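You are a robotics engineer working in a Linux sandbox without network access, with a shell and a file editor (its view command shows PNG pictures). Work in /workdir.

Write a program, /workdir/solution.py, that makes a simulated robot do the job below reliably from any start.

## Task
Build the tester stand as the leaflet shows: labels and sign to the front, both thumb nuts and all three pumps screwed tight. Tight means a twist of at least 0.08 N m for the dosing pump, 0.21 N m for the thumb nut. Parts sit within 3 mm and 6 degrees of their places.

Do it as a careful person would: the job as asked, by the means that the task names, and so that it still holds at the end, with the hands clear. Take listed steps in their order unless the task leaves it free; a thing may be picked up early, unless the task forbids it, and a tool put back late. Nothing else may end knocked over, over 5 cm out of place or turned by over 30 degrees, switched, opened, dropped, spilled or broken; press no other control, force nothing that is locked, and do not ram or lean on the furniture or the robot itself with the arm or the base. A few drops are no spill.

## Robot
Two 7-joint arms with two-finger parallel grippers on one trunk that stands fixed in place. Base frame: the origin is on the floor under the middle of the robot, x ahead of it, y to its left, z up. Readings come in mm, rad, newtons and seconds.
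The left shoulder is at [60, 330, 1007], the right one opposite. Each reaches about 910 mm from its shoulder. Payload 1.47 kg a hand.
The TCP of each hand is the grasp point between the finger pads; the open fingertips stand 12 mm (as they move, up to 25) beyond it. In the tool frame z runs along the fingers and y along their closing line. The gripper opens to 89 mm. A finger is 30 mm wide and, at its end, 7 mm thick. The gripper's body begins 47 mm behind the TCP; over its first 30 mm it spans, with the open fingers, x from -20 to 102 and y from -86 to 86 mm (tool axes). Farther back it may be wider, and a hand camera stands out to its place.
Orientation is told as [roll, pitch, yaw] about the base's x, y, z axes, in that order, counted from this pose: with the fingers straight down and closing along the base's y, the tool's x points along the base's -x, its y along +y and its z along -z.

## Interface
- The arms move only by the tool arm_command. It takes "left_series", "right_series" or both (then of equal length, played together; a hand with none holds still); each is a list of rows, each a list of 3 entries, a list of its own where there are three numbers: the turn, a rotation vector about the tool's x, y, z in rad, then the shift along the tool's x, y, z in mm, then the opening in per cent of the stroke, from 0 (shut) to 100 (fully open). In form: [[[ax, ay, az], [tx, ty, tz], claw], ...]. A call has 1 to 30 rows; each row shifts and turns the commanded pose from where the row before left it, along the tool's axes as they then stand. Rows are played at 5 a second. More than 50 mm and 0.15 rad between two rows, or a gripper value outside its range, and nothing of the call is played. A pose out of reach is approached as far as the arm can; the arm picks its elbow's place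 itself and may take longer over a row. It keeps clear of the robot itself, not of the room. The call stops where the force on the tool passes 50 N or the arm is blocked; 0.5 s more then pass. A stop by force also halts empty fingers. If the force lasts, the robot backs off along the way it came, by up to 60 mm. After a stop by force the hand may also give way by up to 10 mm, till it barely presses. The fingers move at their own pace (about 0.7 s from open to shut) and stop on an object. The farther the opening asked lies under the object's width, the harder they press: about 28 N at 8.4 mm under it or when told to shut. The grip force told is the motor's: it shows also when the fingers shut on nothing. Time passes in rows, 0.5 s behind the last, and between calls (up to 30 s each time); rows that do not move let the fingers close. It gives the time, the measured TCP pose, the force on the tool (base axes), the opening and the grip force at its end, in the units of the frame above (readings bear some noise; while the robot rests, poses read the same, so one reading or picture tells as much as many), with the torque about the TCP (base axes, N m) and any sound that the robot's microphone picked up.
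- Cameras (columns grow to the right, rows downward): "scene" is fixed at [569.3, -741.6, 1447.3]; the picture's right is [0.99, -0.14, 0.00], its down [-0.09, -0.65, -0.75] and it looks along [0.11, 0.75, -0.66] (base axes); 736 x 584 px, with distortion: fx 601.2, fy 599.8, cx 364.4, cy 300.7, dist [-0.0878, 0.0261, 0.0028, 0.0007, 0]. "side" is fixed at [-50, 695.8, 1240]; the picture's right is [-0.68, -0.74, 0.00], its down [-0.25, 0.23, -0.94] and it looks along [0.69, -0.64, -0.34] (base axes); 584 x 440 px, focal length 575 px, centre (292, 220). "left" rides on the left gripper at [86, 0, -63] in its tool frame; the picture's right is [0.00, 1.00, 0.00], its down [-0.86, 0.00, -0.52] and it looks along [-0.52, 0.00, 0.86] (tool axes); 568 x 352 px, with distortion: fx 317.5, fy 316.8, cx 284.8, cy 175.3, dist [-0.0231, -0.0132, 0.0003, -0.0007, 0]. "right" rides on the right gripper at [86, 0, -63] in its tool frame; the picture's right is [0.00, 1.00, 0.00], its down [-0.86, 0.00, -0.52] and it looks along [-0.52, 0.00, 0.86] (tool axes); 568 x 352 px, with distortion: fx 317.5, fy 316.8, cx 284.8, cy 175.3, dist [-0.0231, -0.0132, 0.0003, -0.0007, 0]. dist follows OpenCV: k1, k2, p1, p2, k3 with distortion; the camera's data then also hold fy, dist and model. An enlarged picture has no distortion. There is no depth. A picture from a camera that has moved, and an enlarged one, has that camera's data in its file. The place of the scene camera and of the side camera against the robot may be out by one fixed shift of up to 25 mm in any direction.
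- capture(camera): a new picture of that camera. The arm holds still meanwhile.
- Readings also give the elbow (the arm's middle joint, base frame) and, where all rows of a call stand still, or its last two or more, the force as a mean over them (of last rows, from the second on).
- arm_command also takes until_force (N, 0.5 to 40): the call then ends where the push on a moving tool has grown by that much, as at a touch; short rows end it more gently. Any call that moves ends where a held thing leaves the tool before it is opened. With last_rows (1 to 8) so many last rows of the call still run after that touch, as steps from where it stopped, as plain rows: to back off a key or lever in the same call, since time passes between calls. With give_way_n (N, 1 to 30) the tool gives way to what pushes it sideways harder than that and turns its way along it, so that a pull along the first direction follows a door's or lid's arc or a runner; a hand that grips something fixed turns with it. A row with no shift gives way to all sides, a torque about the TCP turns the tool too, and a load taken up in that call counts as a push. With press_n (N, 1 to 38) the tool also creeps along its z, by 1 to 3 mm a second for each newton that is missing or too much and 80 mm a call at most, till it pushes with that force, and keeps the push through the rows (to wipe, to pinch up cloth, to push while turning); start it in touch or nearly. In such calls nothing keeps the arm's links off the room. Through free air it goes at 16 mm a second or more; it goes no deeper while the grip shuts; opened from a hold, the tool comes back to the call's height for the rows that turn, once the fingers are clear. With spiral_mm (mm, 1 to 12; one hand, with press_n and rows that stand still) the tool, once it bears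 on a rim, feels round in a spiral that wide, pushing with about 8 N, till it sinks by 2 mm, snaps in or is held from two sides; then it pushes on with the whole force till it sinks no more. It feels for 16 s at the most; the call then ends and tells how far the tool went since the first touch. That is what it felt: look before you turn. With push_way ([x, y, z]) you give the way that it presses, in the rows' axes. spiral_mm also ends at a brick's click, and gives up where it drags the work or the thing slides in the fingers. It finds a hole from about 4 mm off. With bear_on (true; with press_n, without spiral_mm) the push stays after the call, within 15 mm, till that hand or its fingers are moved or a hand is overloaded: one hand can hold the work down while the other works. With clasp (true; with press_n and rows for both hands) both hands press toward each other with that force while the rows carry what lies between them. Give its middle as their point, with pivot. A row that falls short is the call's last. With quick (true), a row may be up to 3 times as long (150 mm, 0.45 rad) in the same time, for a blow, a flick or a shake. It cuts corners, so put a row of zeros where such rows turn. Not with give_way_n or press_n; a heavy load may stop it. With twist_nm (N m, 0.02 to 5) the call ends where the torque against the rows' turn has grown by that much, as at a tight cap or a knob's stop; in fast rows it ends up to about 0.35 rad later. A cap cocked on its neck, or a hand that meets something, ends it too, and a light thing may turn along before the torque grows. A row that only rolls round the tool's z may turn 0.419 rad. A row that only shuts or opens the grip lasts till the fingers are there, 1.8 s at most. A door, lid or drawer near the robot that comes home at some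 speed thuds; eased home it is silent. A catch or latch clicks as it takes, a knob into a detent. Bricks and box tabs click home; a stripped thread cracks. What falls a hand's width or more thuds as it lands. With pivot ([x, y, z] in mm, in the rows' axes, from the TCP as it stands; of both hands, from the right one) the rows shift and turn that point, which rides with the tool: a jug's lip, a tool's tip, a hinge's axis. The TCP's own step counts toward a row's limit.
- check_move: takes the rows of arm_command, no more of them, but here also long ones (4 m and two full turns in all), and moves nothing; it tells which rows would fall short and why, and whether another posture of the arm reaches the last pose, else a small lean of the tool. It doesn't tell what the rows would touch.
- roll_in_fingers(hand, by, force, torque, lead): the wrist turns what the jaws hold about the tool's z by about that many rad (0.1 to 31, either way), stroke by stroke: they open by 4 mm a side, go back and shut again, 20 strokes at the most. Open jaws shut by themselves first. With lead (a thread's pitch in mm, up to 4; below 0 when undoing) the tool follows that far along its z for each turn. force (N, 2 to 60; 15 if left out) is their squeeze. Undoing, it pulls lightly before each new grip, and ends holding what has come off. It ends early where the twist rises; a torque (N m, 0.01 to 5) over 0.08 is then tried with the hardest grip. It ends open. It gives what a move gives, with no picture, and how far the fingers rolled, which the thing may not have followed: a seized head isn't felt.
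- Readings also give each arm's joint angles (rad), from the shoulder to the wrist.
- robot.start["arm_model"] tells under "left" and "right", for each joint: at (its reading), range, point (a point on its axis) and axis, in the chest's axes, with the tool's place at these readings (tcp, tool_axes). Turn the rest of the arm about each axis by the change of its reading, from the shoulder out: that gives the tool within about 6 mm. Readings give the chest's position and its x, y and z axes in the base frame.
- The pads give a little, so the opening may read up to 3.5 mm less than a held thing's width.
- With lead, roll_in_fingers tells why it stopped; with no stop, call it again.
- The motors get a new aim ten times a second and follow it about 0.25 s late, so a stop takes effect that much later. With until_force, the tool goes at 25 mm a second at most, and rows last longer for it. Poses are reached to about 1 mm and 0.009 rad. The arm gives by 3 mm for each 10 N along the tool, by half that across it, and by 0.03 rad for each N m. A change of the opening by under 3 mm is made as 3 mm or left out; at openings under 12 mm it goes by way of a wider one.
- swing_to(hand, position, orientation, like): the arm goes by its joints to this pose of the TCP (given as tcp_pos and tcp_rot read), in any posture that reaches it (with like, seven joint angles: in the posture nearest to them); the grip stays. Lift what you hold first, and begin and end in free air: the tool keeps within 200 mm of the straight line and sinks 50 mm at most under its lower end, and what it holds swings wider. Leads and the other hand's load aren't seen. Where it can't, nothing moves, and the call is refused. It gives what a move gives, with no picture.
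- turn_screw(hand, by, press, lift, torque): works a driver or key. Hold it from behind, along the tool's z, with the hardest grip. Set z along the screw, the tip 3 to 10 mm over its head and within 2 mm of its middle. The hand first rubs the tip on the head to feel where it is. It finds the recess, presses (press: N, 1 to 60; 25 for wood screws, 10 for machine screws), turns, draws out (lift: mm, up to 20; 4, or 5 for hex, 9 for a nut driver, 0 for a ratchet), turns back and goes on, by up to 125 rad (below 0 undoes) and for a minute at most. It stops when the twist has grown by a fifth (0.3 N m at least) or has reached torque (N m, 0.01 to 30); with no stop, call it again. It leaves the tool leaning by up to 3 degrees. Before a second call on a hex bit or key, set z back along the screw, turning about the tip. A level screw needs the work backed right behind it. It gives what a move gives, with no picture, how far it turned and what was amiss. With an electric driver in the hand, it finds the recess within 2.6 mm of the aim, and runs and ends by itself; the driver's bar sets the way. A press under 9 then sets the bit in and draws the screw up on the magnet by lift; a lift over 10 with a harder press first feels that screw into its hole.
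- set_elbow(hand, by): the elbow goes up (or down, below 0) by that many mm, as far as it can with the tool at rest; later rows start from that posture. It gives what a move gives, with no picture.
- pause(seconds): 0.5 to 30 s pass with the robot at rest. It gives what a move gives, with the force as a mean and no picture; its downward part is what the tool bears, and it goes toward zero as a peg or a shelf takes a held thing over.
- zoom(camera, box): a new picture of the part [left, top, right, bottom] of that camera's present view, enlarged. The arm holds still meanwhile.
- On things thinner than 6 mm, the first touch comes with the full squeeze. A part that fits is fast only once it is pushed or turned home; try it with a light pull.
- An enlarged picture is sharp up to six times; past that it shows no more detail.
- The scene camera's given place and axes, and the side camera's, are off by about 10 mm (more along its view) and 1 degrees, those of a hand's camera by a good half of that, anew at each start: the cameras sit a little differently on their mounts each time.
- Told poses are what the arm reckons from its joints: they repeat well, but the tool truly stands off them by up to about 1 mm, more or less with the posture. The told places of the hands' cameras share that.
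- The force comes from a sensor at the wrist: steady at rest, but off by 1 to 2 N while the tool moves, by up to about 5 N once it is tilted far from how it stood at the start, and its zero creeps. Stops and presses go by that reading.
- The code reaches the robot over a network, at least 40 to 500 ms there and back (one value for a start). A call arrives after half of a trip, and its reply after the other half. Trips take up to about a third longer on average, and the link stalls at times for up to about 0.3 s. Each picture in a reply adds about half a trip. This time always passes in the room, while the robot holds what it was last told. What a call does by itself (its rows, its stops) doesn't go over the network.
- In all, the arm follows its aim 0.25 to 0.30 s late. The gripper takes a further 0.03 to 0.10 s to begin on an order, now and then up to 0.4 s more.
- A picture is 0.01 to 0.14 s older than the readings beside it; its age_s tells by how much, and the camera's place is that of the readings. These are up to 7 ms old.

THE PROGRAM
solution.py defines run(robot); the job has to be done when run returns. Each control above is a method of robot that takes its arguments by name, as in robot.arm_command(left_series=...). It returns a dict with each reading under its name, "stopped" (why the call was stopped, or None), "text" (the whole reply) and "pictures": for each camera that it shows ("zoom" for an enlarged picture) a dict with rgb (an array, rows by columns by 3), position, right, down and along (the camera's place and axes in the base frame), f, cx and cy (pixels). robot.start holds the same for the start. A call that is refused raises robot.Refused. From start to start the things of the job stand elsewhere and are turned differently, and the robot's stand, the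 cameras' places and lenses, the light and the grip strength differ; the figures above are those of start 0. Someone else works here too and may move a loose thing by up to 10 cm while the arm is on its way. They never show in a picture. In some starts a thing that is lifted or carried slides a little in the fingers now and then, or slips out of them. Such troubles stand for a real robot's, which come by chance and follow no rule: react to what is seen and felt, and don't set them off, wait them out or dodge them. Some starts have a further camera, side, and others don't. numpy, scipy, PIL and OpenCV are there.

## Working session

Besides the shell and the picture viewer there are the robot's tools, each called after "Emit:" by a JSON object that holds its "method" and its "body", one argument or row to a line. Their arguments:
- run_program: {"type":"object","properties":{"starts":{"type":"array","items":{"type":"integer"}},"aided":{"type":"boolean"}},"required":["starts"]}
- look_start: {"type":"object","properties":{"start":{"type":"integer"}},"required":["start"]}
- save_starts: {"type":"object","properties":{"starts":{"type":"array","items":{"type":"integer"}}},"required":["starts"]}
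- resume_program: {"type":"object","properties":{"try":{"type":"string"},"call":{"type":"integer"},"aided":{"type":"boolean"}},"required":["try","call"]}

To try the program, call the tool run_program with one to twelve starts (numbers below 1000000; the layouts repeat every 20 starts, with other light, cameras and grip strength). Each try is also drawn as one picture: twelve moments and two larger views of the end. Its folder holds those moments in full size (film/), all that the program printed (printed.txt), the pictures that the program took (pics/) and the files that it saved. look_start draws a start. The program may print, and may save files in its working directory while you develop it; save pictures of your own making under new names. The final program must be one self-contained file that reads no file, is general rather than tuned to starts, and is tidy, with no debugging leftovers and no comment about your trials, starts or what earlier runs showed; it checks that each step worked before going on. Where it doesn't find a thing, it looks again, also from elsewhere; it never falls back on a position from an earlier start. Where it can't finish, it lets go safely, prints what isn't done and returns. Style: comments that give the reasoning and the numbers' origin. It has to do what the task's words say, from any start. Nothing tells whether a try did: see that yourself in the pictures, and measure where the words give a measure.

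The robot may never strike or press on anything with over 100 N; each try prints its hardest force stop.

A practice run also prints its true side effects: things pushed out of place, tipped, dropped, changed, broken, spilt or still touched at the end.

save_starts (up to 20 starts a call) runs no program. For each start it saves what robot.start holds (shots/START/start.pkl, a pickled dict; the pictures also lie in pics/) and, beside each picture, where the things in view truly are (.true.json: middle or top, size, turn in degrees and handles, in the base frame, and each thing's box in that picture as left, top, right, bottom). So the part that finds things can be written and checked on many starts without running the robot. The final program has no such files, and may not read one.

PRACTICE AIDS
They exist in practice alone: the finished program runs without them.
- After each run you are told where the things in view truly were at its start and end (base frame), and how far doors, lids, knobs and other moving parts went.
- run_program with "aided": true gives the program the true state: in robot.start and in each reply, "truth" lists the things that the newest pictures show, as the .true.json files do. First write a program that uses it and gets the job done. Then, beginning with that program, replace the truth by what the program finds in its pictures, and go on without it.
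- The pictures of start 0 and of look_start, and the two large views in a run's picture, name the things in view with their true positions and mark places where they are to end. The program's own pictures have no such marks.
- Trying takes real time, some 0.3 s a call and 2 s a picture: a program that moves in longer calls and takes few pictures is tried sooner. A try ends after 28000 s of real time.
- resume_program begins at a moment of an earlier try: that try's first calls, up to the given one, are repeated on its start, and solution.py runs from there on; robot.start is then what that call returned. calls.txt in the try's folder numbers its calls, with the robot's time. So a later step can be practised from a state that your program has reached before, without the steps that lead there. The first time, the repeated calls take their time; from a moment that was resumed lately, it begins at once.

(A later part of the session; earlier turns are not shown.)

```bash
cd /workdir; cat src/c_parts.py
```

```text
# --------------------------------------------------------------------------------------------
# The parts. Sizes (mm) are measured on the kit. A model has its origin in the middle of the
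# face that it stands on; in the finished stand all models have x to the back and z up.
# --------------------------------------------------------------------------------------------

# Tones are logarithms, so that a change of light or a colour cast shifts the bench's tone and a
# part's by the same amount. The 10 grey levels that are added keep the grain of dark areas small.

def ratio(rgb, over, under):
    return np.log((rgb[..., over] + 10) / (rgb[..., under] + 10))


def dark(rgb):
    return -np.log(rgb.mean(-1) + 10)


def white(rgb):
    return np.log(rgb[..., 2] + 10)


def bluish(rgb):
    return ratio(rgb, 2, 1)


def green(rgb):
    return ratio(rgb, 1, 0)


def orange(rgb):
    return ratio(rgb, 0, 1)


def yellow(rgb):
    return ratio(rgb, 1, 2) - 2 * np.maximum(np.abs(ratio(rgb, 0, 1) - 0.2) - 0.25, 0)


def tip_reach(width):
    """How far the fingertips stand beyond the TCP. They swing on links of 55 mm: 12 open, 24 shut."""
    return 12 + math.sqrt(55 ** 2 - (35.5 - (88.8 - width) / 2) ** 2) - math.sqrt(55 ** 2 - 35.5 ** 2)


def dip(lean):
    """How far the lower corner of a leaning fingertip, 30 mm wide, lies under its middle."""
    return 15 * math.sin(math.radians(abs(lean)))


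def finger_solids(width):
    """Pads, fingers, their backs and the knuckles, in the tool's frame."""
    tip, solids = tip_reach(width), []
    for s in (1, -1):
        y = width / 2 + 0.17
        solids += [Box((-15.6, 13), (s * y, s * (y + 2)), (tip - 36, tip - 1.3)),
                   Box((-15, 15), (s * (y + 2), s * (y + 6.9)), (tip - 38, tip - 2.5)),
                   Box((-10, 10), (s * (y + 3), s * (y + 12)), (tip - 60, tip - 7), drawn=False),
                   Box((-17, 17), (s * (y + 2), s * (y + 20)), (tip - 75, tip - 36), drawn=False)]
    return solids


def walls(x, y, half_x, half_y, top, foot=12.0, thickness=3.5):
    """The four walls round a pocket."""
    xs, ys, zs = (x - half_x, x + half_x), (y - half_y, y + half_y), (foot, top)
    long = (ys[0] - thickness, ys[1] + thickness)
    return [Box((xs[0] - thickness, xs[0]), long, zs, 0.6), Box((xs[1], xs[1] + thickness), long, zs, 0.6),
            Box(xs, (ys[0] - thickness, ys[0]), zs, 0.6), Box(xs, (ys[1], ys[1] + thickness), zs, 0.6)]


RECESS, ROW, SLOT = -41.2, 10.0, 57.1       # x of the base's recess, its row of pockets and posts, its slot
POCKETS = {"yellow": 72.0, "green": 0.0, "orange": -72.0}     # their y, in the leaflet's order of colours
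STUDS = (-126.0, 126.0)
FLOOR, SHOULDER, STUD_TOP = 14.0, 96.0, 123.0       # heights of the pockets' floors, the plate's seat, the studs
NECK_TOP = 104.0        # a bottle's height


class Part(Thing):
    """A part of the kit, with what it takes to find and to handle it."""

    contrast = (0.0, 9.0)   # how far (from, to) its colour lies above the bench's in its tone
    period = 360            # degrees after which its outline repeats
    fixture = 0.0           # height above the bench at which it is laid out
    width = 0.0             # what the opening reads while it is held
    depth = 0.0             # how far it sinks into its seat, or into the fixture that it comes in
    rim = 6.0               # height above its seat of the lowest rim that it may catch on
    play = 0.5              # degrees that it may lean while it sits there
    foot = (0, 0, 0)        # the point that enters the seat first
    sway = 2.5              # degrees that it may turn in the fingers; one picture can't tell for a small round part
    misses = 0              # how often it has missed its seat
    lost = False            # it is not where its pose says
    home = None             # where it was laid out
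    stances = [Pose()]      # how it may come to lie on a level top when it is dropped
    rests = [Pose()]        # how it may be put aside on the bench

    def __init__(self, *model, **options):
        super().__init__(*model, **options)
        self.body = surface([s for s in self.solids if s.own], 5.0)     # points all over what has its colour
        self.holds = self.grips(), self.odd_grips()
        self.failures = collections.Counter()       # for each hand and grip, how often it has come to nothing

    @property
    def opening(self):
        """6 mm to either side: well over the cameras' error, and narrow enough between two bottles."""
        return self.width + 12

    def grip(self, tips, yaw, lean=0.0):
        """The tool's pose in the part's frame, from the point between the fingertips."""
        return Pose(tips, hand_axes(yaw, lean)) @ Pose((0, 0, -tip_reach(self.width)))

    def grips(self):
        """The usual grips, the best first."""
        return []

    def odd_grips(self):
        """Grips for when it lies so that none of those will do."""
        return []


class Thread(NamedTuple):
    """How a part is screwed on."""

    start: float        # mm above its seat at which the thread takes
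    pitch: float
    tips: float         # mm above its seat at which the fingertips take it for each stroke
    facet: float        # degrees from its own yaw to where the pads lie flat on it
    symmetry: int       # degrees after which the fingers fit it again
    lift: float         # mm that the open hand has to rise to turn back
    pace: float         # degrees to a row
    span: float         # degrees to a stroke at most
    snug: float         # N m that end a stroke: above the reading's wavering of 0.1
    enough: float       # N m that it has to hold: what the task asks, and 0.03 for the reading's error
    tight: float        # N m that it is brought to if the fingers don't slip first

    @property
    def length(self):
        """Degrees from where it takes to where it is tight."""
        return 360 * self.start / self.pitch


class Base(Part):
    contrast, period = (0.3, 9.0), 180

    def __init__(self):
        solids = [Box((-68, 68), (-145, 145), (3.3, 13.4), 1.0)]
        solids += walls(RECESS, 0, 18.7, 95.6, 20) + walls(SLOT, 0, 2.33, 80.2, 29.8)
        for y in POCKETS.values():
            solids += walls(ROW, y, 22.46, 22.46, 36)
        for y in STUDS:
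            solids += [Rod(ROW, y, 7.8, (12, SHOULDER), drawn=False), Rod(ROW, y, 4, (SHOULDER, STUD_TOP), drawn=False)]
        super().__init__("base", solids, white, creases=True)


class Tray(Part):
    contrast, period, width, depth = (0.5, 9.0), 180, 2.7, 6.0

    def __init__(self):
        super().__init__("drip tray", [Box((-18, 18), (-95, 95), (0, 18), 2.0)], dark)
        self.bulk = walls(0, 0, 15.5, 92.5, 18, 0, 2.5) + [Box((-18, 18), (-95, 95), (0, 2.5))]

    def shade(self, rgb):
        """Its own shadow is darker than its rim (about 65 grey levels), but keeps the bench's warm hue."""
        return dark(np.maximum(rgb, 75)) + 4 * ratio(rgb, 2, 0)

    def grips(self):
        """By a long wall, with the tips just above the recess's rim: there is no room beside the tray.

        The grip is off the middle toward the camera, which then sees the tray's near end.
        """
        return [self.grip((x, y * side, 8 + dip(lean)), -90 * side, lean)
                for lean in (0, -15) for y in (32, 65) for x in (-17, 17) for side in (1, -1)]

    def odd_grips(self):
        return [self.grip((x, y, 6 + dip(lean)), yaw, lean)
                for y in (0, 32, -32, 65, -65) for lean in (0, -15, 15, -30) for x in (-17, 17) for yaw in (90, -90)]


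class Bottle(Part):
    contrast, period, width, depth, rim = (0.55, 9.0), 90, 42.4, 22.0, 22.0
    rests = [Pose()] + [Pose((0, 0, 21.4), ry(90) @ rz(roll)) for roll in (0, 90, 180, 270)]
    stances = rests[:2]

    def __init__(self, colour, tone):
        self.label = Box((-21.45, -21.4), (-16.9, 16.9), (25.6, 70.9), own=0, drawn=False)
        solids = [Box((-21.4, 21.4), (-21.4, 21.4), (0, 81.3), 2.8), Rod(0, 0, 10.45, (80, NECK_TOP)),
                  Rod(0, 0, 7.5, (NECK_TOP, NECK_TOP + 0.05), own=0, drawn=False), self.label]
        super().__init__(colour + " bottle", solids, tone)

    def grips(self):
        return [self.grip((0, 0, 58), yaw, lean) for lean in (-16, -28, 0) for yaw in (180, 90, 270, 0)]

    def odd_grips(self):
        """A hand that leans by half a right angle takes it lying and sets it down standing."""
        return [self.grip((0, 0, z), yaw, lean) for z in (50, 68, 32)
                for lean in (45, -45, 55, -55, 35, -35, 16, 70, -70, 90, -90, -115) for yaw in (180, 90, 270, 0)]


class Plate(Part):
    contrast, period, fixture, width, shiny = (0.13, 0.65), 180, 16.0, 48.1, True
    depth, rim = STUD_TOP - SHOULDER, FLOOR + NECK_TOP - SHOULDER

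    def __init__(self):
        holes = [Rod(0, y, 12.7, (5, 5.05), own=0) for y in POCKETS.values()]
        holes += [Rod(0, y, 4.8, (5, 5.05), own=0) for y in STUDS]
        super().__init__("locking plate", [Box((-23.8, 23.8), (-139.9, 139.9), (0, 5), 0.3)] + holes, bluish)

    def grips(self):
        """In the middle, the tips' lower corner 3 mm above the board of its rest."""
        return [self.grip((0, 0, -9 + dip(lean)), yaw, lean) for lean in (-12, -16, -20) for yaw in (90, -90)]

    def odd_grips(self):
        """Flat on the bench, the pads get less than 3 mm of its edges, and only with an upright hand."""
        tips = [(-7 + dip(lean), lean) for lean in (0, -12, 12, -24, 24, -36, 36, -50)] + [(-2, 0), (1.1, 0)]
        return [self.grip((0, side * y, z), yaw, lean) for y in (0, 35, 70, 105, 125) for side in (1, -1)[:1 + (y > 0)]
                for z, lean in tips for yaw in (90, -90)]


class Nut(Part):
    """Its thread takes with the hub down only."""

    contrast, period, width, depth, rim, sway, shiny = (0.45, 9.0), 0, 26.5, STUD_TOP - SHOULDER - 5, 14.0, 0.0, True
    thread = Thread(start=7.5, pitch=1.25, tips=6.5, facet=0.0, symmetry=45, lift=0.0, pace=20.0, span=360.0,
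                    snug=0.2, enough=0.24, tight=0.3)
    flipped = Pose((0, 0, 17), rx(180))
    stances = [Pose(), flipped, Pose((0, 0, 13), ry(90))]
    # On its edge it has to be let go a little above the bench, as the fingers' corners stand out by 2 mm.
    rests = [Pose(), flipped] + [Pose((0, 0, 16.5), ry(90) @ rz(yaw)) for yaw in range(0, 360, 45)]

    def __init__(self, name):
        solids = [Rod(0, 0, 13.76, (5.2, 17)), Rod(0, 0, 7.5, (0, 5.2)),
                  Rod(0, 0, 3.75, (17, 17.05), own=0), Rod(0, 0, 3.75, (-0.05, 0), own=0)]
        super().__init__(name, solids, yellow, step=2.0)

    def grips(self):
        return [self.grip((0, 0, 4.6), yaw) for yaw in (180, 150, 210, 120, 240, 90, 270, 60, 300, 30, 330)]

    def odd_grips(self):
        """From either end, with the pads' lower corner just short of its axis: they cover 6 mm of the rim there.

        At -55 degrees the hand can give it a quarter turn, so it is turned over in two moves.
        """
        def leaning(lean, short, height=2.2):
            return self.grip((np.sign(lean) * (15 * math.cos(math.radians(lean)) - short), 0, height + dip(lean)), 0, lean)

        grips = [end @ leaning(lean, short) for lean in (0, -15, 15, -30, 30, -55) for end, short in ((Pose(), 6), (self.flipped, 2))]
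        grips += [self.grip((4 * np.sign(lean), 0, 11), 0, lean) for lean in (-90, 90, -110, 70)]      # across its axis
        grips += [end @ leaning(lean, 0, z) for lean in (0, -45) for end, z in ((Pose(), 9), (self.flipped, 4))]     # in a hollow
        return [Pose(R=rz(yaw)) @ grip for grip in grips for yaw in range(0, 360, 45)]


class Pump(Part):
    """Its origin is under the collar; the nozzle points along -x."""

    contrast, fixture, width, depth, sway, foot = (0.5, 9.0), 92.0, 31.0, 83.0, 0.0, (0, 0, -78)
    # The collar has a rib every 15 degrees. Taken on the crests, it rolls off them in the fingers.
    thread = Thread(start=6.0, pitch=3.0, tips=5.0, facet=7.5, symmetry=180, lift=50.0, pace=11.0, span=200.0,
                    snug=0.11, enough=0.11, tight=0.15)
    stances = [Pose((0, 0, 15.5), ry(90) @ rz(roll)) for roll in (115, -115, 60, -60, 0)]
    rests = stances[:2]     # lying, the nozzle on the bench

    def __init__(self, name):
        solids = [Rod(0, 0, 15.5, (0, 16), 1.0), Rod(0, 0, 4.8, (15, 27.7)), Rod(0, 0, 11.7, (26.7, 38), 1.5),
                  Box((-28.4, 0), (-3.8, 3.8), (32, 38), 1.0),
                  Rod(0, 0, 5.5, (-18, 0), own=0, drawn=False), Rod(0, 0, 2, (-78, 0), own=0, drawn=False)]
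        super().__init__(name, solids, dark, step=2.0)

    def grips(self):
        """By the collar, the nozzle between the fingers, the tips' lower corner 2.5 mm above the rack."""
        return [self.grip((0, 0, 2.5 + dip(lean)), yaw + self.thread.facet, lean)
                for lean in (-6, -12, -18, -24) for yaw in (180, 0)]

    def odd_grips(self):
        """Aslant or across the collar, just past its axis, wherever the nozzle leaves room for the fingers."""
        grips = [self.grip((0, 0, 6), yaw, lean) @ Pose((0, 0, 2.5))
                 for lean in (45, -45, 55, -55, 35, 70, -70, 90, -90, -115, 0, -20, 20) for yaw in np.arange(0, 360, 7.5)]
        nozzle, fingers = self.solids[3], surface(finger_solids(self.width), 3.0)
        return [grip for grip in grips if nozzle.distance(grip(fingers)).min() > 1.0]


class Sign(Part):
    contrast, period, fixture, width, depth, play = (0.5, 9.0), 180, 6.0, 4.2, 22.0, 1.4
    foot = (0, -80, 0)      # the corner under the grip
    rests = []

    def __init__(self):
        super().__init__("sign", [Box((-2, 2), (-80, 80), (0, 190), 0.5)], bluish)

    def grips(self):
        """By the top edge. The hand leans along the edge, or the slot would be out of the arm's reach."""
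        return [self.grip((0, -63, 166), 90, -50)]
```

```bash
cd /workdir; cat src/a_geom.py src/b_vision.py
```

```text
import collections
import functools
import itertools
import math
from typing import NamedTuple

import cv2
import numpy as np
from scipy.optimize import linprog
from scipy.spatial.transform import Rotation

EX, EY, EZ = np.eye(3)
DOWN = np.diag([-1.0, 1.0, -1.0])      # tool axes at roll = pitch = yaw = 0


def vec(*a):
    return np.array(a, float)


def unit(v):
    return v / (np.linalg.norm(v, axis=-1, keepdims=True) + 1e-12)


def turn(rotvec):
    return Rotation.from_rotvec(rotvec).as_matrix()


def turn_of(R):
    return Rotation.from_matrix(R).as_rotvec()


def rz(deg):
    return turn(EZ * math.radians(deg))


def rx(deg):
    return turn(EX * math.radians(deg))


def ry(deg):
    return turn(EY * math.radians(deg))


def wrap(deg, period=360.0):
    return (deg + period / 2) % period - period / 2


class Pose:
    """A rigid frame: place p (mm) and axes R (columns)."""

    def __init__(self, p=(0, 0, 0), R=None):
        self.p = np.array(p, float)
        self.R = np.eye(3) if R is None else np.array(R, float)

    def __matmul__(self, other):
        return Pose(self.R @ other.p + self.p, self.R @ other.R)

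    def __call__(self, points):
        return np.asarray(points, float) @ self.R.T + self.p

    def __repr__(self):
        return "(%.1f, %.1f, %.1f; yaw %.1f, tilt %.1f)" % (*self.p, self.yaw, self.tilt)

    @property
    def inv(self):
        return Pose(-self.R.T @ self.p, self.R.T)

    @property
    def yaw(self):
        return math.degrees(math.atan2(-self.R[0, 1], self.R[1, 1]))

    @property
    def tilt(self):
        return math.degrees(math.acos(min(1.0, abs(self.R[2, 2]))))

    def shifted(self, d):
        return Pose(self.p + d, self.R)

    def up(self, h):
        return self.shifted(EZ * h)

    def drawn(self, h):
        """A tool's pose, moved up by h in the plane of its pads: along what lies between them."""
        return self.shifted(h * unit(EZ - self.R[2, 1] * self.R[:, 1]))

    def nudged(self, d):
        """Shifted by d[:3] and turned about its own origin by d[3:], both in the parent's axes."""
        return Pose(self.p + d[:3], turn(d[3:]) @ self.R)


def angle_between(a, b):
    """The turn from one pose to another, in degrees."""
    return math.degrees(np.linalg.norm(turn_of(a.R.T @ b.R)))


def hand_axes(yaw, lean=0.0):
    """Tool axes for a yaw and a lean about the closing line; a positive lean lowers the camera's side."""
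    return rz(yaw) @ ry(-lean) @ DOWN


# --------------------------------------------------------------------------------------------
# Pictures and solids
# --------------------------------------------------------------------------------------------

class Shot:
    """One picture of a hand camera, with the tool's pose and the opening when it was taken."""

    def __init__(self, picture, hand):
        self.hand, self.tool, self.width = hand, hand.pose, hand.width
        self.rgb = picture["rgb"].astype(np.float32)
        self.size = vec(self.rgb.shape[1], self.rgb.shape[0])
        self.focal = vec(picture["f"], picture.get("fy", picture["f"]))
        self.centre = vec(picture["cx"], picture["cy"])
        self.dist = np.array(picture.get("dist", np.zeros(5)), float)

    @property
    def camera(self):
        return self.tool @ self.hand.mount

    def pixels(self, points):
        """Pixels of points given in the camera's frame."""
        k1, k2, p1, p2, k3 = self.dist
        depth = np.maximum(points[..., 2], 1.0)
        x, y = points[..., 0] / depth, points[..., 1] / depth
        r2 = np.minimum(x * x + y * y, 1.5)      # the lens polynomial folds over far outside the picture
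        k = 1 + r2 * (k1 + r2 * (k2 + r2 * k3))
        bent = [x * k + 2 * p1 * x * y + p2 * (r2 + 2 * x * x), y * k + p1 * (r2 + 2 * y * y) + 2 * p2 * x * y]
        return np.stack(bent, -1) * self.focal + self.centre

    def project(self, points):
        return self.pixels(self.camera.inv(points))

    def within(self, uv, margin=2):
        return ((uv >= margin) & (uv <= self.size - 1 - margin)).all(-1)

    def rays(self, uv):
        """Unit directions (base frame) through pixels."""
        uv = np.asarray(uv, float)
        ray = np.concatenate([(uv - self.centre) / self.focal, np.ones(uv.shape[:-1] + (1,))], -1)
        for _ in range(3):
            ray[..., :2] += (uv - self.pixels(ray)) / self.focal
        return unit(ray @ self.camera.R.T)

    def on_level(self, uv, z):
        """Where the rays through pixels meet the height z."""
        ray, eye = self.rays(uv), self.camera.p
        return eye + ray * ((z - eye[2]) / np.minimum(ray[..., 2:], -1e-3))


def sample(image, uv):
    """Bilinear values of an image at an array of pixels of any shape."""
    flat = uv.reshape(-1, 2).astype(np.float32)
    padded = np.zeros((-(-max(len(flat), 1) // 1000) * 1000, 2), np.float32)
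    padded[:len(flat)] = flat
    out = cv2.remap(image, padded.reshape(-1, 1000, 2), None, cv2.INTER_LINEAR, borderMode=cv2.BORDER_REPLICATE)
    return out.reshape((-1,) + image.shape[2:])[:len(flat)].reshape(uv.shape[:-1] + image.shape[2:])


class Box:
    """A block along its model's axes. `own` is 1 where it has the model's colour, 0 for a label."""

    def __init__(self, xs, ys, zs, rounding=0.0, own=1, drawn=True):
        self.lo, self.hi = np.sort(np.array([xs, ys, zs], float), axis=1).T
        self.rounding, self.own, self.drawn = rounding, own, drawn

    def hit(self, eye, rays):
        """Distance along each ray (inf for a miss), and the upward part of the face that it meets."""
        rays = np.where(np.abs(rays) < 1e-9, 1e-9, rays)
        a, b = (self.lo - eye) / rays, (self.hi - eye) / rays
        near = np.minimum(a, b)
        t = near.max(1)
        met = (t < np.maximum(a, b).min(1)) & (t > 0)
        return np.where(met, t, np.inf), (near.argmax(1) == 2) * -np.sign(rays[:, 2])

    def distance(self, points):
        d = np.maximum(self.lo - points, points - self.hi)
        return np.linalg.norm(np.maximum(d, 0), axis=-1) + np.minimum(d.max(-1), 0)

    def edges(self, eye, step):
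        """Points on the sharp edges, their tangents, and where the rounded edges appear from the eye."""
        out, r = [], self.rounding
        for along in range(3):
            i, j = (along + 1) % 3, (along + 2) % 3
            length = self.hi[along] - self.lo[along] - 2 * r - 2
            if length < 1:
                continue
            n = max(1, round(length / step))
            for si in (-1, 1):
                for sj in (-1, 1):
                    p = np.zeros((n, 3))
                    p[:, along] = self.lo[along] + r + 1 + (np.arange(n) + 0.5) / n * length
                    p[:, i], p[:, j] = (self.hi if si > 0 else self.lo)[i], (self.hi if sj > 0 else self.lo)[j]
                    faces = int(si * (eye[i] - p[0, i]) > 0) + int(sj * (eye[j] - p[0, j]) > 0)
                    if faces == 0:
                        continue
                    tangent, corner = np.eye(3)[along], si * np.eye(3)[i] + sj * np.eye(3)[j]
                    way = unit(corner if faces == 2 else np.cross(tangent, eye - p[0]))
                    out.append((p, np.tile(tangent, (n, 1)), p + r * (way * np.sign(way @ corner) - corner)))
        return out


class Rod:
    """A cylinder along its model's z. A hole or a mouth is a very flat one with own = 0."""

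    def __init__(self, x, y, radius, zs, rounding=0.0, own=1, drawn=True):
        self.mid, self.radius, self.zs = vec(x, y, 0), radius, zs
        self.lo, self.hi = vec(x - radius, y - radius, zs[0]), vec(x + radius, y + radius, zs[1])
        self.rounding, self.own, self.drawn = rounding, own, drawn

    def hit(self, eye, rays):
        o, flat = (eye - self.mid)[:2], rays[:, :2]
        a, b = (flat * flat).sum(1) + 1e-12, flat @ o
        square = b * b - a * (o @ o - self.radius ** 2)
        root = np.sqrt(np.maximum(square, 0))
        rise = np.where(np.abs(rays[:, 2]) < 1e-9, 1e-9, rays[:, 2])
        za, zb = (self.zs[0] - eye[2]) / rise, (self.zs[1] - eye[2]) / rise
        side, cap = (-b - root) / a, np.minimum(za, zb)
        t = np.maximum(side, cap)
        met = (square > 0) & (t < np.minimum((root - b) / a, np.maximum(za, zb))) & (t > 0)
        return np.where(met, t, np.inf), (cap > side) * -np.sign(rise)

    def distance(self, points):
        d = np.stack([np.linalg.norm((points - self.mid)[..., :2], axis=-1) - self.radius,
                      np.maximum(self.zs[0] - points[..., 2], points[..., 2] - self.zs[1])], -1)
        return np.linalg.norm(np.maximum(d, 0), axis=-1) + np.minimum(d.max(-1), 0)

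    def edges(self, eye, step):
        out, r = [], self.rounding
        angles = np.linspace(0, 2 * np.pi, max(20, int(2 * np.pi * self.radius / step)), endpoint=False)
        radial = np.stack([np.cos(angles), np.sin(angles), 0 * angles], 1)
        tangent = np.cross(EZ, radial)
        height = self.zs[1] - self.zs[0]
        for z, sign in ((self.zs[1], 1), (self.zs[0], -1))[:2 if height > 1 else 1]:
            p = self.mid + radial * self.radius + EZ * z
            corner = radial + sign * EZ
            both = (((eye - p) * radial).sum(1) > 0) & (sign * (eye[2] - z) > 0)
            way = unit(np.where(both[:, None], corner, np.cross(tangent, eye - p)))
            out.append((p, tangent, p + r * (way * np.sign((way * corner).sum(1))[:, None] - corner)))
        o = (eye - self.mid)[:2]
        if np.linalg.norm(o) > self.radius + 1 and height > 2 * r + 3:
            n = max(2, round(height / step))
            zs = self.zs[0] + r + 1 + (np.arange(n) + 0.5) / n * (height - 2 * r - 2)
            for sign in (-1, 1):
                a = math.atan2(o[1], o[0]) + sign * math.acos(self.radius / np.linalg.norm(o))
                p = self.mid + self.radius * vec(math.cos(a), math.sin(a), 0) + zs[:, None] * EZ
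                out.append((p, np.tile(EZ, (n, 1)), p))
        return out


class Thing:
    """A model (solids, and a tone that is high on its colour) at a pose.

    The pose is in the robot's frame, or in that of its `holder`: a hand, or the stand's base. With
    `creases` the edges between its own faces count too: light comes from above, so tops are brighter.
    """

    shiny = False

    def __init__(self, name, solids, tone=None, pose=None, step=3.0, creases=False, holder=None):
        self.name, self.solids, self.tone, self.pose = name, solids, tone, pose
        self.bulk = solids      # what is in the way of rays and fingers, where that is less than its outline holds
        self.step, self.creases, self.holder = step, creases, holder
        self.lo = np.min([s.lo for s in solids], 0)
        self.hi = np.max([s.hi for s in solids], 0)
        self.middle = (self.lo + self.hi) / 2
        self.corners = self.middle + (self.hi - self.lo) / 2 * grid(*[(1, 1)] * 3)

    def place(self, shot=None):
        """The pose in the robot's frame, now or when the shot was taken."""
        if self.holder is None:
            return self.pose
        return (shot.tool if shot is not None and shot.hand is self.holder else self.holder.pose) @ self.pose

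    def glare(self, rgb):
        """From 0 to 1, how far the light has bleached it, if it is of metal."""
        return self.shiny * np.clip((rgb[..., :2].min(-1) - 215) / 35, 0, 1)

    def shade(self, rgb):
        """What is higher inside the thing than outside at its edges."""
        return self.tone(rgb) + self.glare(rgb)

    def hit(self, eye, rays):
        """Distance, upward part and `own` of what rays in the model's frame meet first."""
        t, up, own = np.full(len(rays), np.inf), np.zeros(len(rays)), np.zeros(len(rays))
        for solid in self.bulk:
            ts, ups = solid.hit(eye, rays)
            nearer = ts < t
            t[nearer], up[nearer], own[nearer] = ts[nearer], ups[nearer], solid.own
        return t, up, own

    def distance(self, points):
        local = self.place().inv(points)
        return np.min([s.distance(local) for s in self.bulk], 0)


def hidden(shot, points, others):
    """Which points (base frame) lie behind one of the other things in this shot."""
    out = np.zeros(len(points), bool)
    for other in others:
        back = other.place(shot).inv
        eye = back(shot.camera.p)
        way = back(points) - eye
        near = np.isfinite(Box(*zip(other.lo, other.hi)).hit(eye, unit(way))[0]) | \
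            ((eye > other.lo) & (eye < other.hi)).all()
        if near.any():
            out[near] |= other.hit(eye, unit(way[near]))[0] < np.linalg.norm(way[near], axis=1) - 1.0
    return out


# --------------------------------------------------------------------------------------------
# Fitting models to the edges in pictures
# --------------------------------------------------------------------------------------------

def brightness(rgb):
    return rgb.mean(-1)


class Outline:
    """The edges that a thing should show in a shot: model points, and image normals to the duller side."""

    def __init__(self, shot, thing, others, creases=True):
        self.shot, self.thing = shot, thing
        place = thing.place(shot)
        eye = place.inv(shot.camera.p)
        pieces = [e for s in thing.solids if s.drawn for e in s.edges(eye, thing.step)]
        sharp, tangent, points = (np.concatenate(a) for a in zip(*pieces))
        reach = np.linalg.norm(sharp - eye, axis=1)
        across = unit(np.cross(tangent, sharp - eye))
        # Two rays, a hair to either side of each edge, tell whether it shows and which side is which.
        (ta, upa, owna), (tb, upb, ownb) = (thing.hit(eye, unit(sharp + s * 0.15 * across - eye)) for s in (1, -1))
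        shows = np.abs(np.minimum(ta, tb) - reach) < 2.0
        side = owna - ownb
        self.crease = side == 0
        if creases and thing.creases:
            higher = np.where(np.isfinite(ta + tb) & (upa > 0), np.clip(np.minimum(tb, 1e6) - np.minimum(ta, 1e6), -9, 9), 0)
            side = np.where(self.crease, np.where(upa != upb, np.sign(upa - upb), np.fix(higher / 4)), side)
        across = across * -np.sign(side)[:, None]
        uv = shot.project(place(points))
        along = shot.project(place(points + 0.5 * tangent)) - uv
        normal = unit(along[:, ::-1] * vec(1, -1))
        normal *= np.sign(((shot.project(place(points + across)) - uv) * normal).sum(1))[:, None]
        keep = shows & (side != 0) & shot.within(uv, 4) & (shot.camera.inv(place(points))[:, 2] > 25)
        # Nor does an edge show behind another thing, or in front of one of the same colour.
        alike = [other for other in others if other.tone is thing.tone]
        for beside, beyond, things in ((-1.5, -2, others), (1.5, -2, others), (1.5, 400, alike)):
            if keep.any():
                probes = points[keep] + beside * across[keep]
                keep[keep] = ~hidden(shot, place(probes + beyond * unit(probes - eye)), things)
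        self.points, self.normal, self.crease = points[keep], normal[keep], self.crease[keep]
        self.scale = shot.focal[0] / reach[keep]        # px to a mm

    def pixels(self):
        return self.shot.project(self.thing.place(self.shot)(self.points))

    def slopes(self, uv, reach):
        """Offsets (px) along each normal, and how steeply the colour changes there in the expected way."""
        offsets = np.arange(-reach - 2.5, reach + 2.6, 0.5)
        lines = uv[:, None] + offsets[:, None] * self.normal[:, None]
        sideways = (self.normal[:, ::-1] * vec(1, -1))[:, None]
        colour = sum(sample(self.shot.rgb, lines + s * sideways) for s in (-1.2, 0, 1.2)) / 3
        tone = np.where(self.crease[:, None], brightness(colour), self.thing.shade(colour))

        def slope(a):
            return (a[:, :-4] + a[:, 1:-3] - a[:, 3:-1] - a[:, 4:]) / 3

        return offsets[2:-2], np.linalg.norm(slope(colour), axis=-1) * (slope(tone) > 0)

    def match(self, reach):
        """Find each edge in the picture within `reach` px; strong and near ones are preferred."""
        uv = self.pixels()
        offsets, slope = self.slopes(uv, reach)
        left, mid, right = slope[:, :-2], slope[:, 1:-1], slope[:, 2:]
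        peak = (mid >= left) & (mid > right) & (mid > 3.0)        # 3 grey levels a pixel is above the grain
        score = peak * np.minimum(mid, 40) * np.exp(-0.7 * (offsets[1:-1] / reach) ** 2)
        rows, best = np.arange(len(uv)), score.argmax(1)
        a, b, c = left[rows, best], mid[rows, best], right[rows, best]
        shift = offsets[1:-1][best] + 0.25 * (a - c) / np.minimum(a - 2 * b + c, -1e-6)
        self.weight = (score[rows, best] > 0) * np.minimum(b / 12, 1.0)
        self.found = uv + self.normal * np.where(self.weight > 0, shift, 0)[:, None]

    def misfit(self):
        return ((self.pixels() - self.found) * self.normal).sum(1)


def jaws(hand, width):
    return Thing("fingers", finger_solids(width), dark, Pose(), 2.0, holder=hand)


def fingers(shot):
    """The jaws as they stood in a shot."""
    return jaws(shot.hand, shot.width)


class Free:
    """A pose that a fit may change: obj.attr, with a standard deviation (mm, degrees) for each freedom."""

    def __init__(self, obj, attr, spread):
        self.obj, self.attr, self.first = obj, attr, getattr(obj, attr)
        self.spread = np.r_[spread[:3], np.radians(spread[3:])]
        self.axes = np.flatnonzero(self.spread)
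        self.values = np.zeros(len(self.axes))

    def set(self, values):
        self.values, d = values, np.zeros(6)
        d[self.axes] = values * self.spread[self.axes]
        setattr(self.obj, self.attr, self.first.nudged(d))


def solve(outlines, frees, cuts):
    """Gauss-Newton steps that move the free poses onto matched edges; misfits over `cut` px are ignored."""
    def misfits():
        return np.concatenate([o.misfit() for o in outlines])

    trust = np.concatenate([o.weight for o in outlines])
    for cut in cuts:
        error, columns = misfits(), []
        for free in frees:
            values = free.values
            for probe in np.eye(len(values)) * 0.01:
                free.set(values + probe)
                columns.append((misfits() - error) / 0.01)
            free.set(values)
        jacobian, x = np.array(columns).T, np.concatenate([f.values for f in frees])
        # Neighbouring edge points err alike, so each counts as if it were good to 1.5 px only.
        weight = trust * np.clip(1 - (error / cut) ** 2, 0, 1) ** 2 / 1.5 ** 2
        x = x - np.linalg.solve(jacobian.T @ (jacobian * weight[:, None]) + np.eye(len(x)),
                                jacobian.T @ (weight * error) + x)
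        for free, values in zip(frees, np.split(x, np.cumsum([len(f.axes) for f in frees]))):
            free.set(values)


def outlines_of(pairs, others, creases=True):
    out = []
    for shot, thing in pairs:
        around = [o for o in others if o is not thing] + ([] if thing.name == "fingers" else [fingers(shot)])
        around += [jaws(h, h.width) for h in {o.holder for o in others} - {None, shot.hand} if not isinstance(h, Thing)]
        out.append(Outline(shot, thing, around, creases))
    return [o for o in out if len(o.points)]


def fit(pairs, frees, others, reaches):
    """Match and solve in turn for pairs of (shot, thing), with search widths (px) from coarse to fine."""
    outlines = []
    for reach in reaches:
        outlines = outlines_of(pairs, others, creases=reach <= 3)
        if not outlines:
            break
        for outline in outlines:
            outline.match(reach)
        solve(outlines, frees, [1.6 * reach, 0.8 * reach])
    return outlines


def grid(*spans):
    """All combinations of (half width, step) ranges, as rows."""
    axes = [np.arange(-round(half / step), round(half / step) + 1) * step for half, step in spans]
    return np.stack(np.meshgrid(*axes, indexing="ij"), -1).reshape(-1, len(spans))


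def search(shots, thing, poses, shifts, others, blur=1.3):
    """Put the thing at the best of all poses x shifts, judged by the edges that it would have there.

    The pictures are blurred by about half a step of the shifts, so that no edge falls between two.
    """
    best, best_pose = -1.0, poses[0]
    slopes = {}
    for shot in shots:
        smooth = cv2.GaussianBlur(shot.rgb, (0, 0), blur)
        layers = np.dstack([smooth, thing.shade(smooth)]).astype(np.float32) * blur
        slopes[shot] = np.gradient(layers, axis=1), np.gradient(layers, axis=0)
    for pose in poses:
        thing.pose, total, count = pose, np.zeros(len(shifts)), 10
        for o in outlines_of([(s, thing) for s in shots], others, creases=False):
            pick = slice(None, None, len(o.points) // 150 + 1)
            place, normal = thing.place(o.shot), o.normal[pick]
            uv = o.shot.project(place(o.points[pick]) + (shifts @ (place.R @ pose.R.T).T)[:, None])
            slope = sum(sample(slopes[o.shot][k], uv) * normal[:, k, None] for k in (0, 1))
            strength = np.minimum(np.linalg.norm(slope[..., :3], axis=-1) / 16, 1) * (slope[..., 3] < 0)
            total, count = total + (strength * o.shot.within(uv)).sum(1), count + len(normal)
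        if total.max() / count > best:
            best, best_pose = total.max() / count, pose.shifted(shifts[total.argmax()])
    thing.pose = best_pose
    return best


def agreement(outlines):
    """The share of the expected edge points that were found where the model has them, to 1.3 px or 0.5 mm."""
    good = [(o.weight > 0) & (np.abs(o.misfit()) < np.maximum(1.3, 0.5 * o.scale)) for o in outlines]
    return float(np.concatenate(good).mean()) if sum(map(len, good)) >= 15 else 0.0
```

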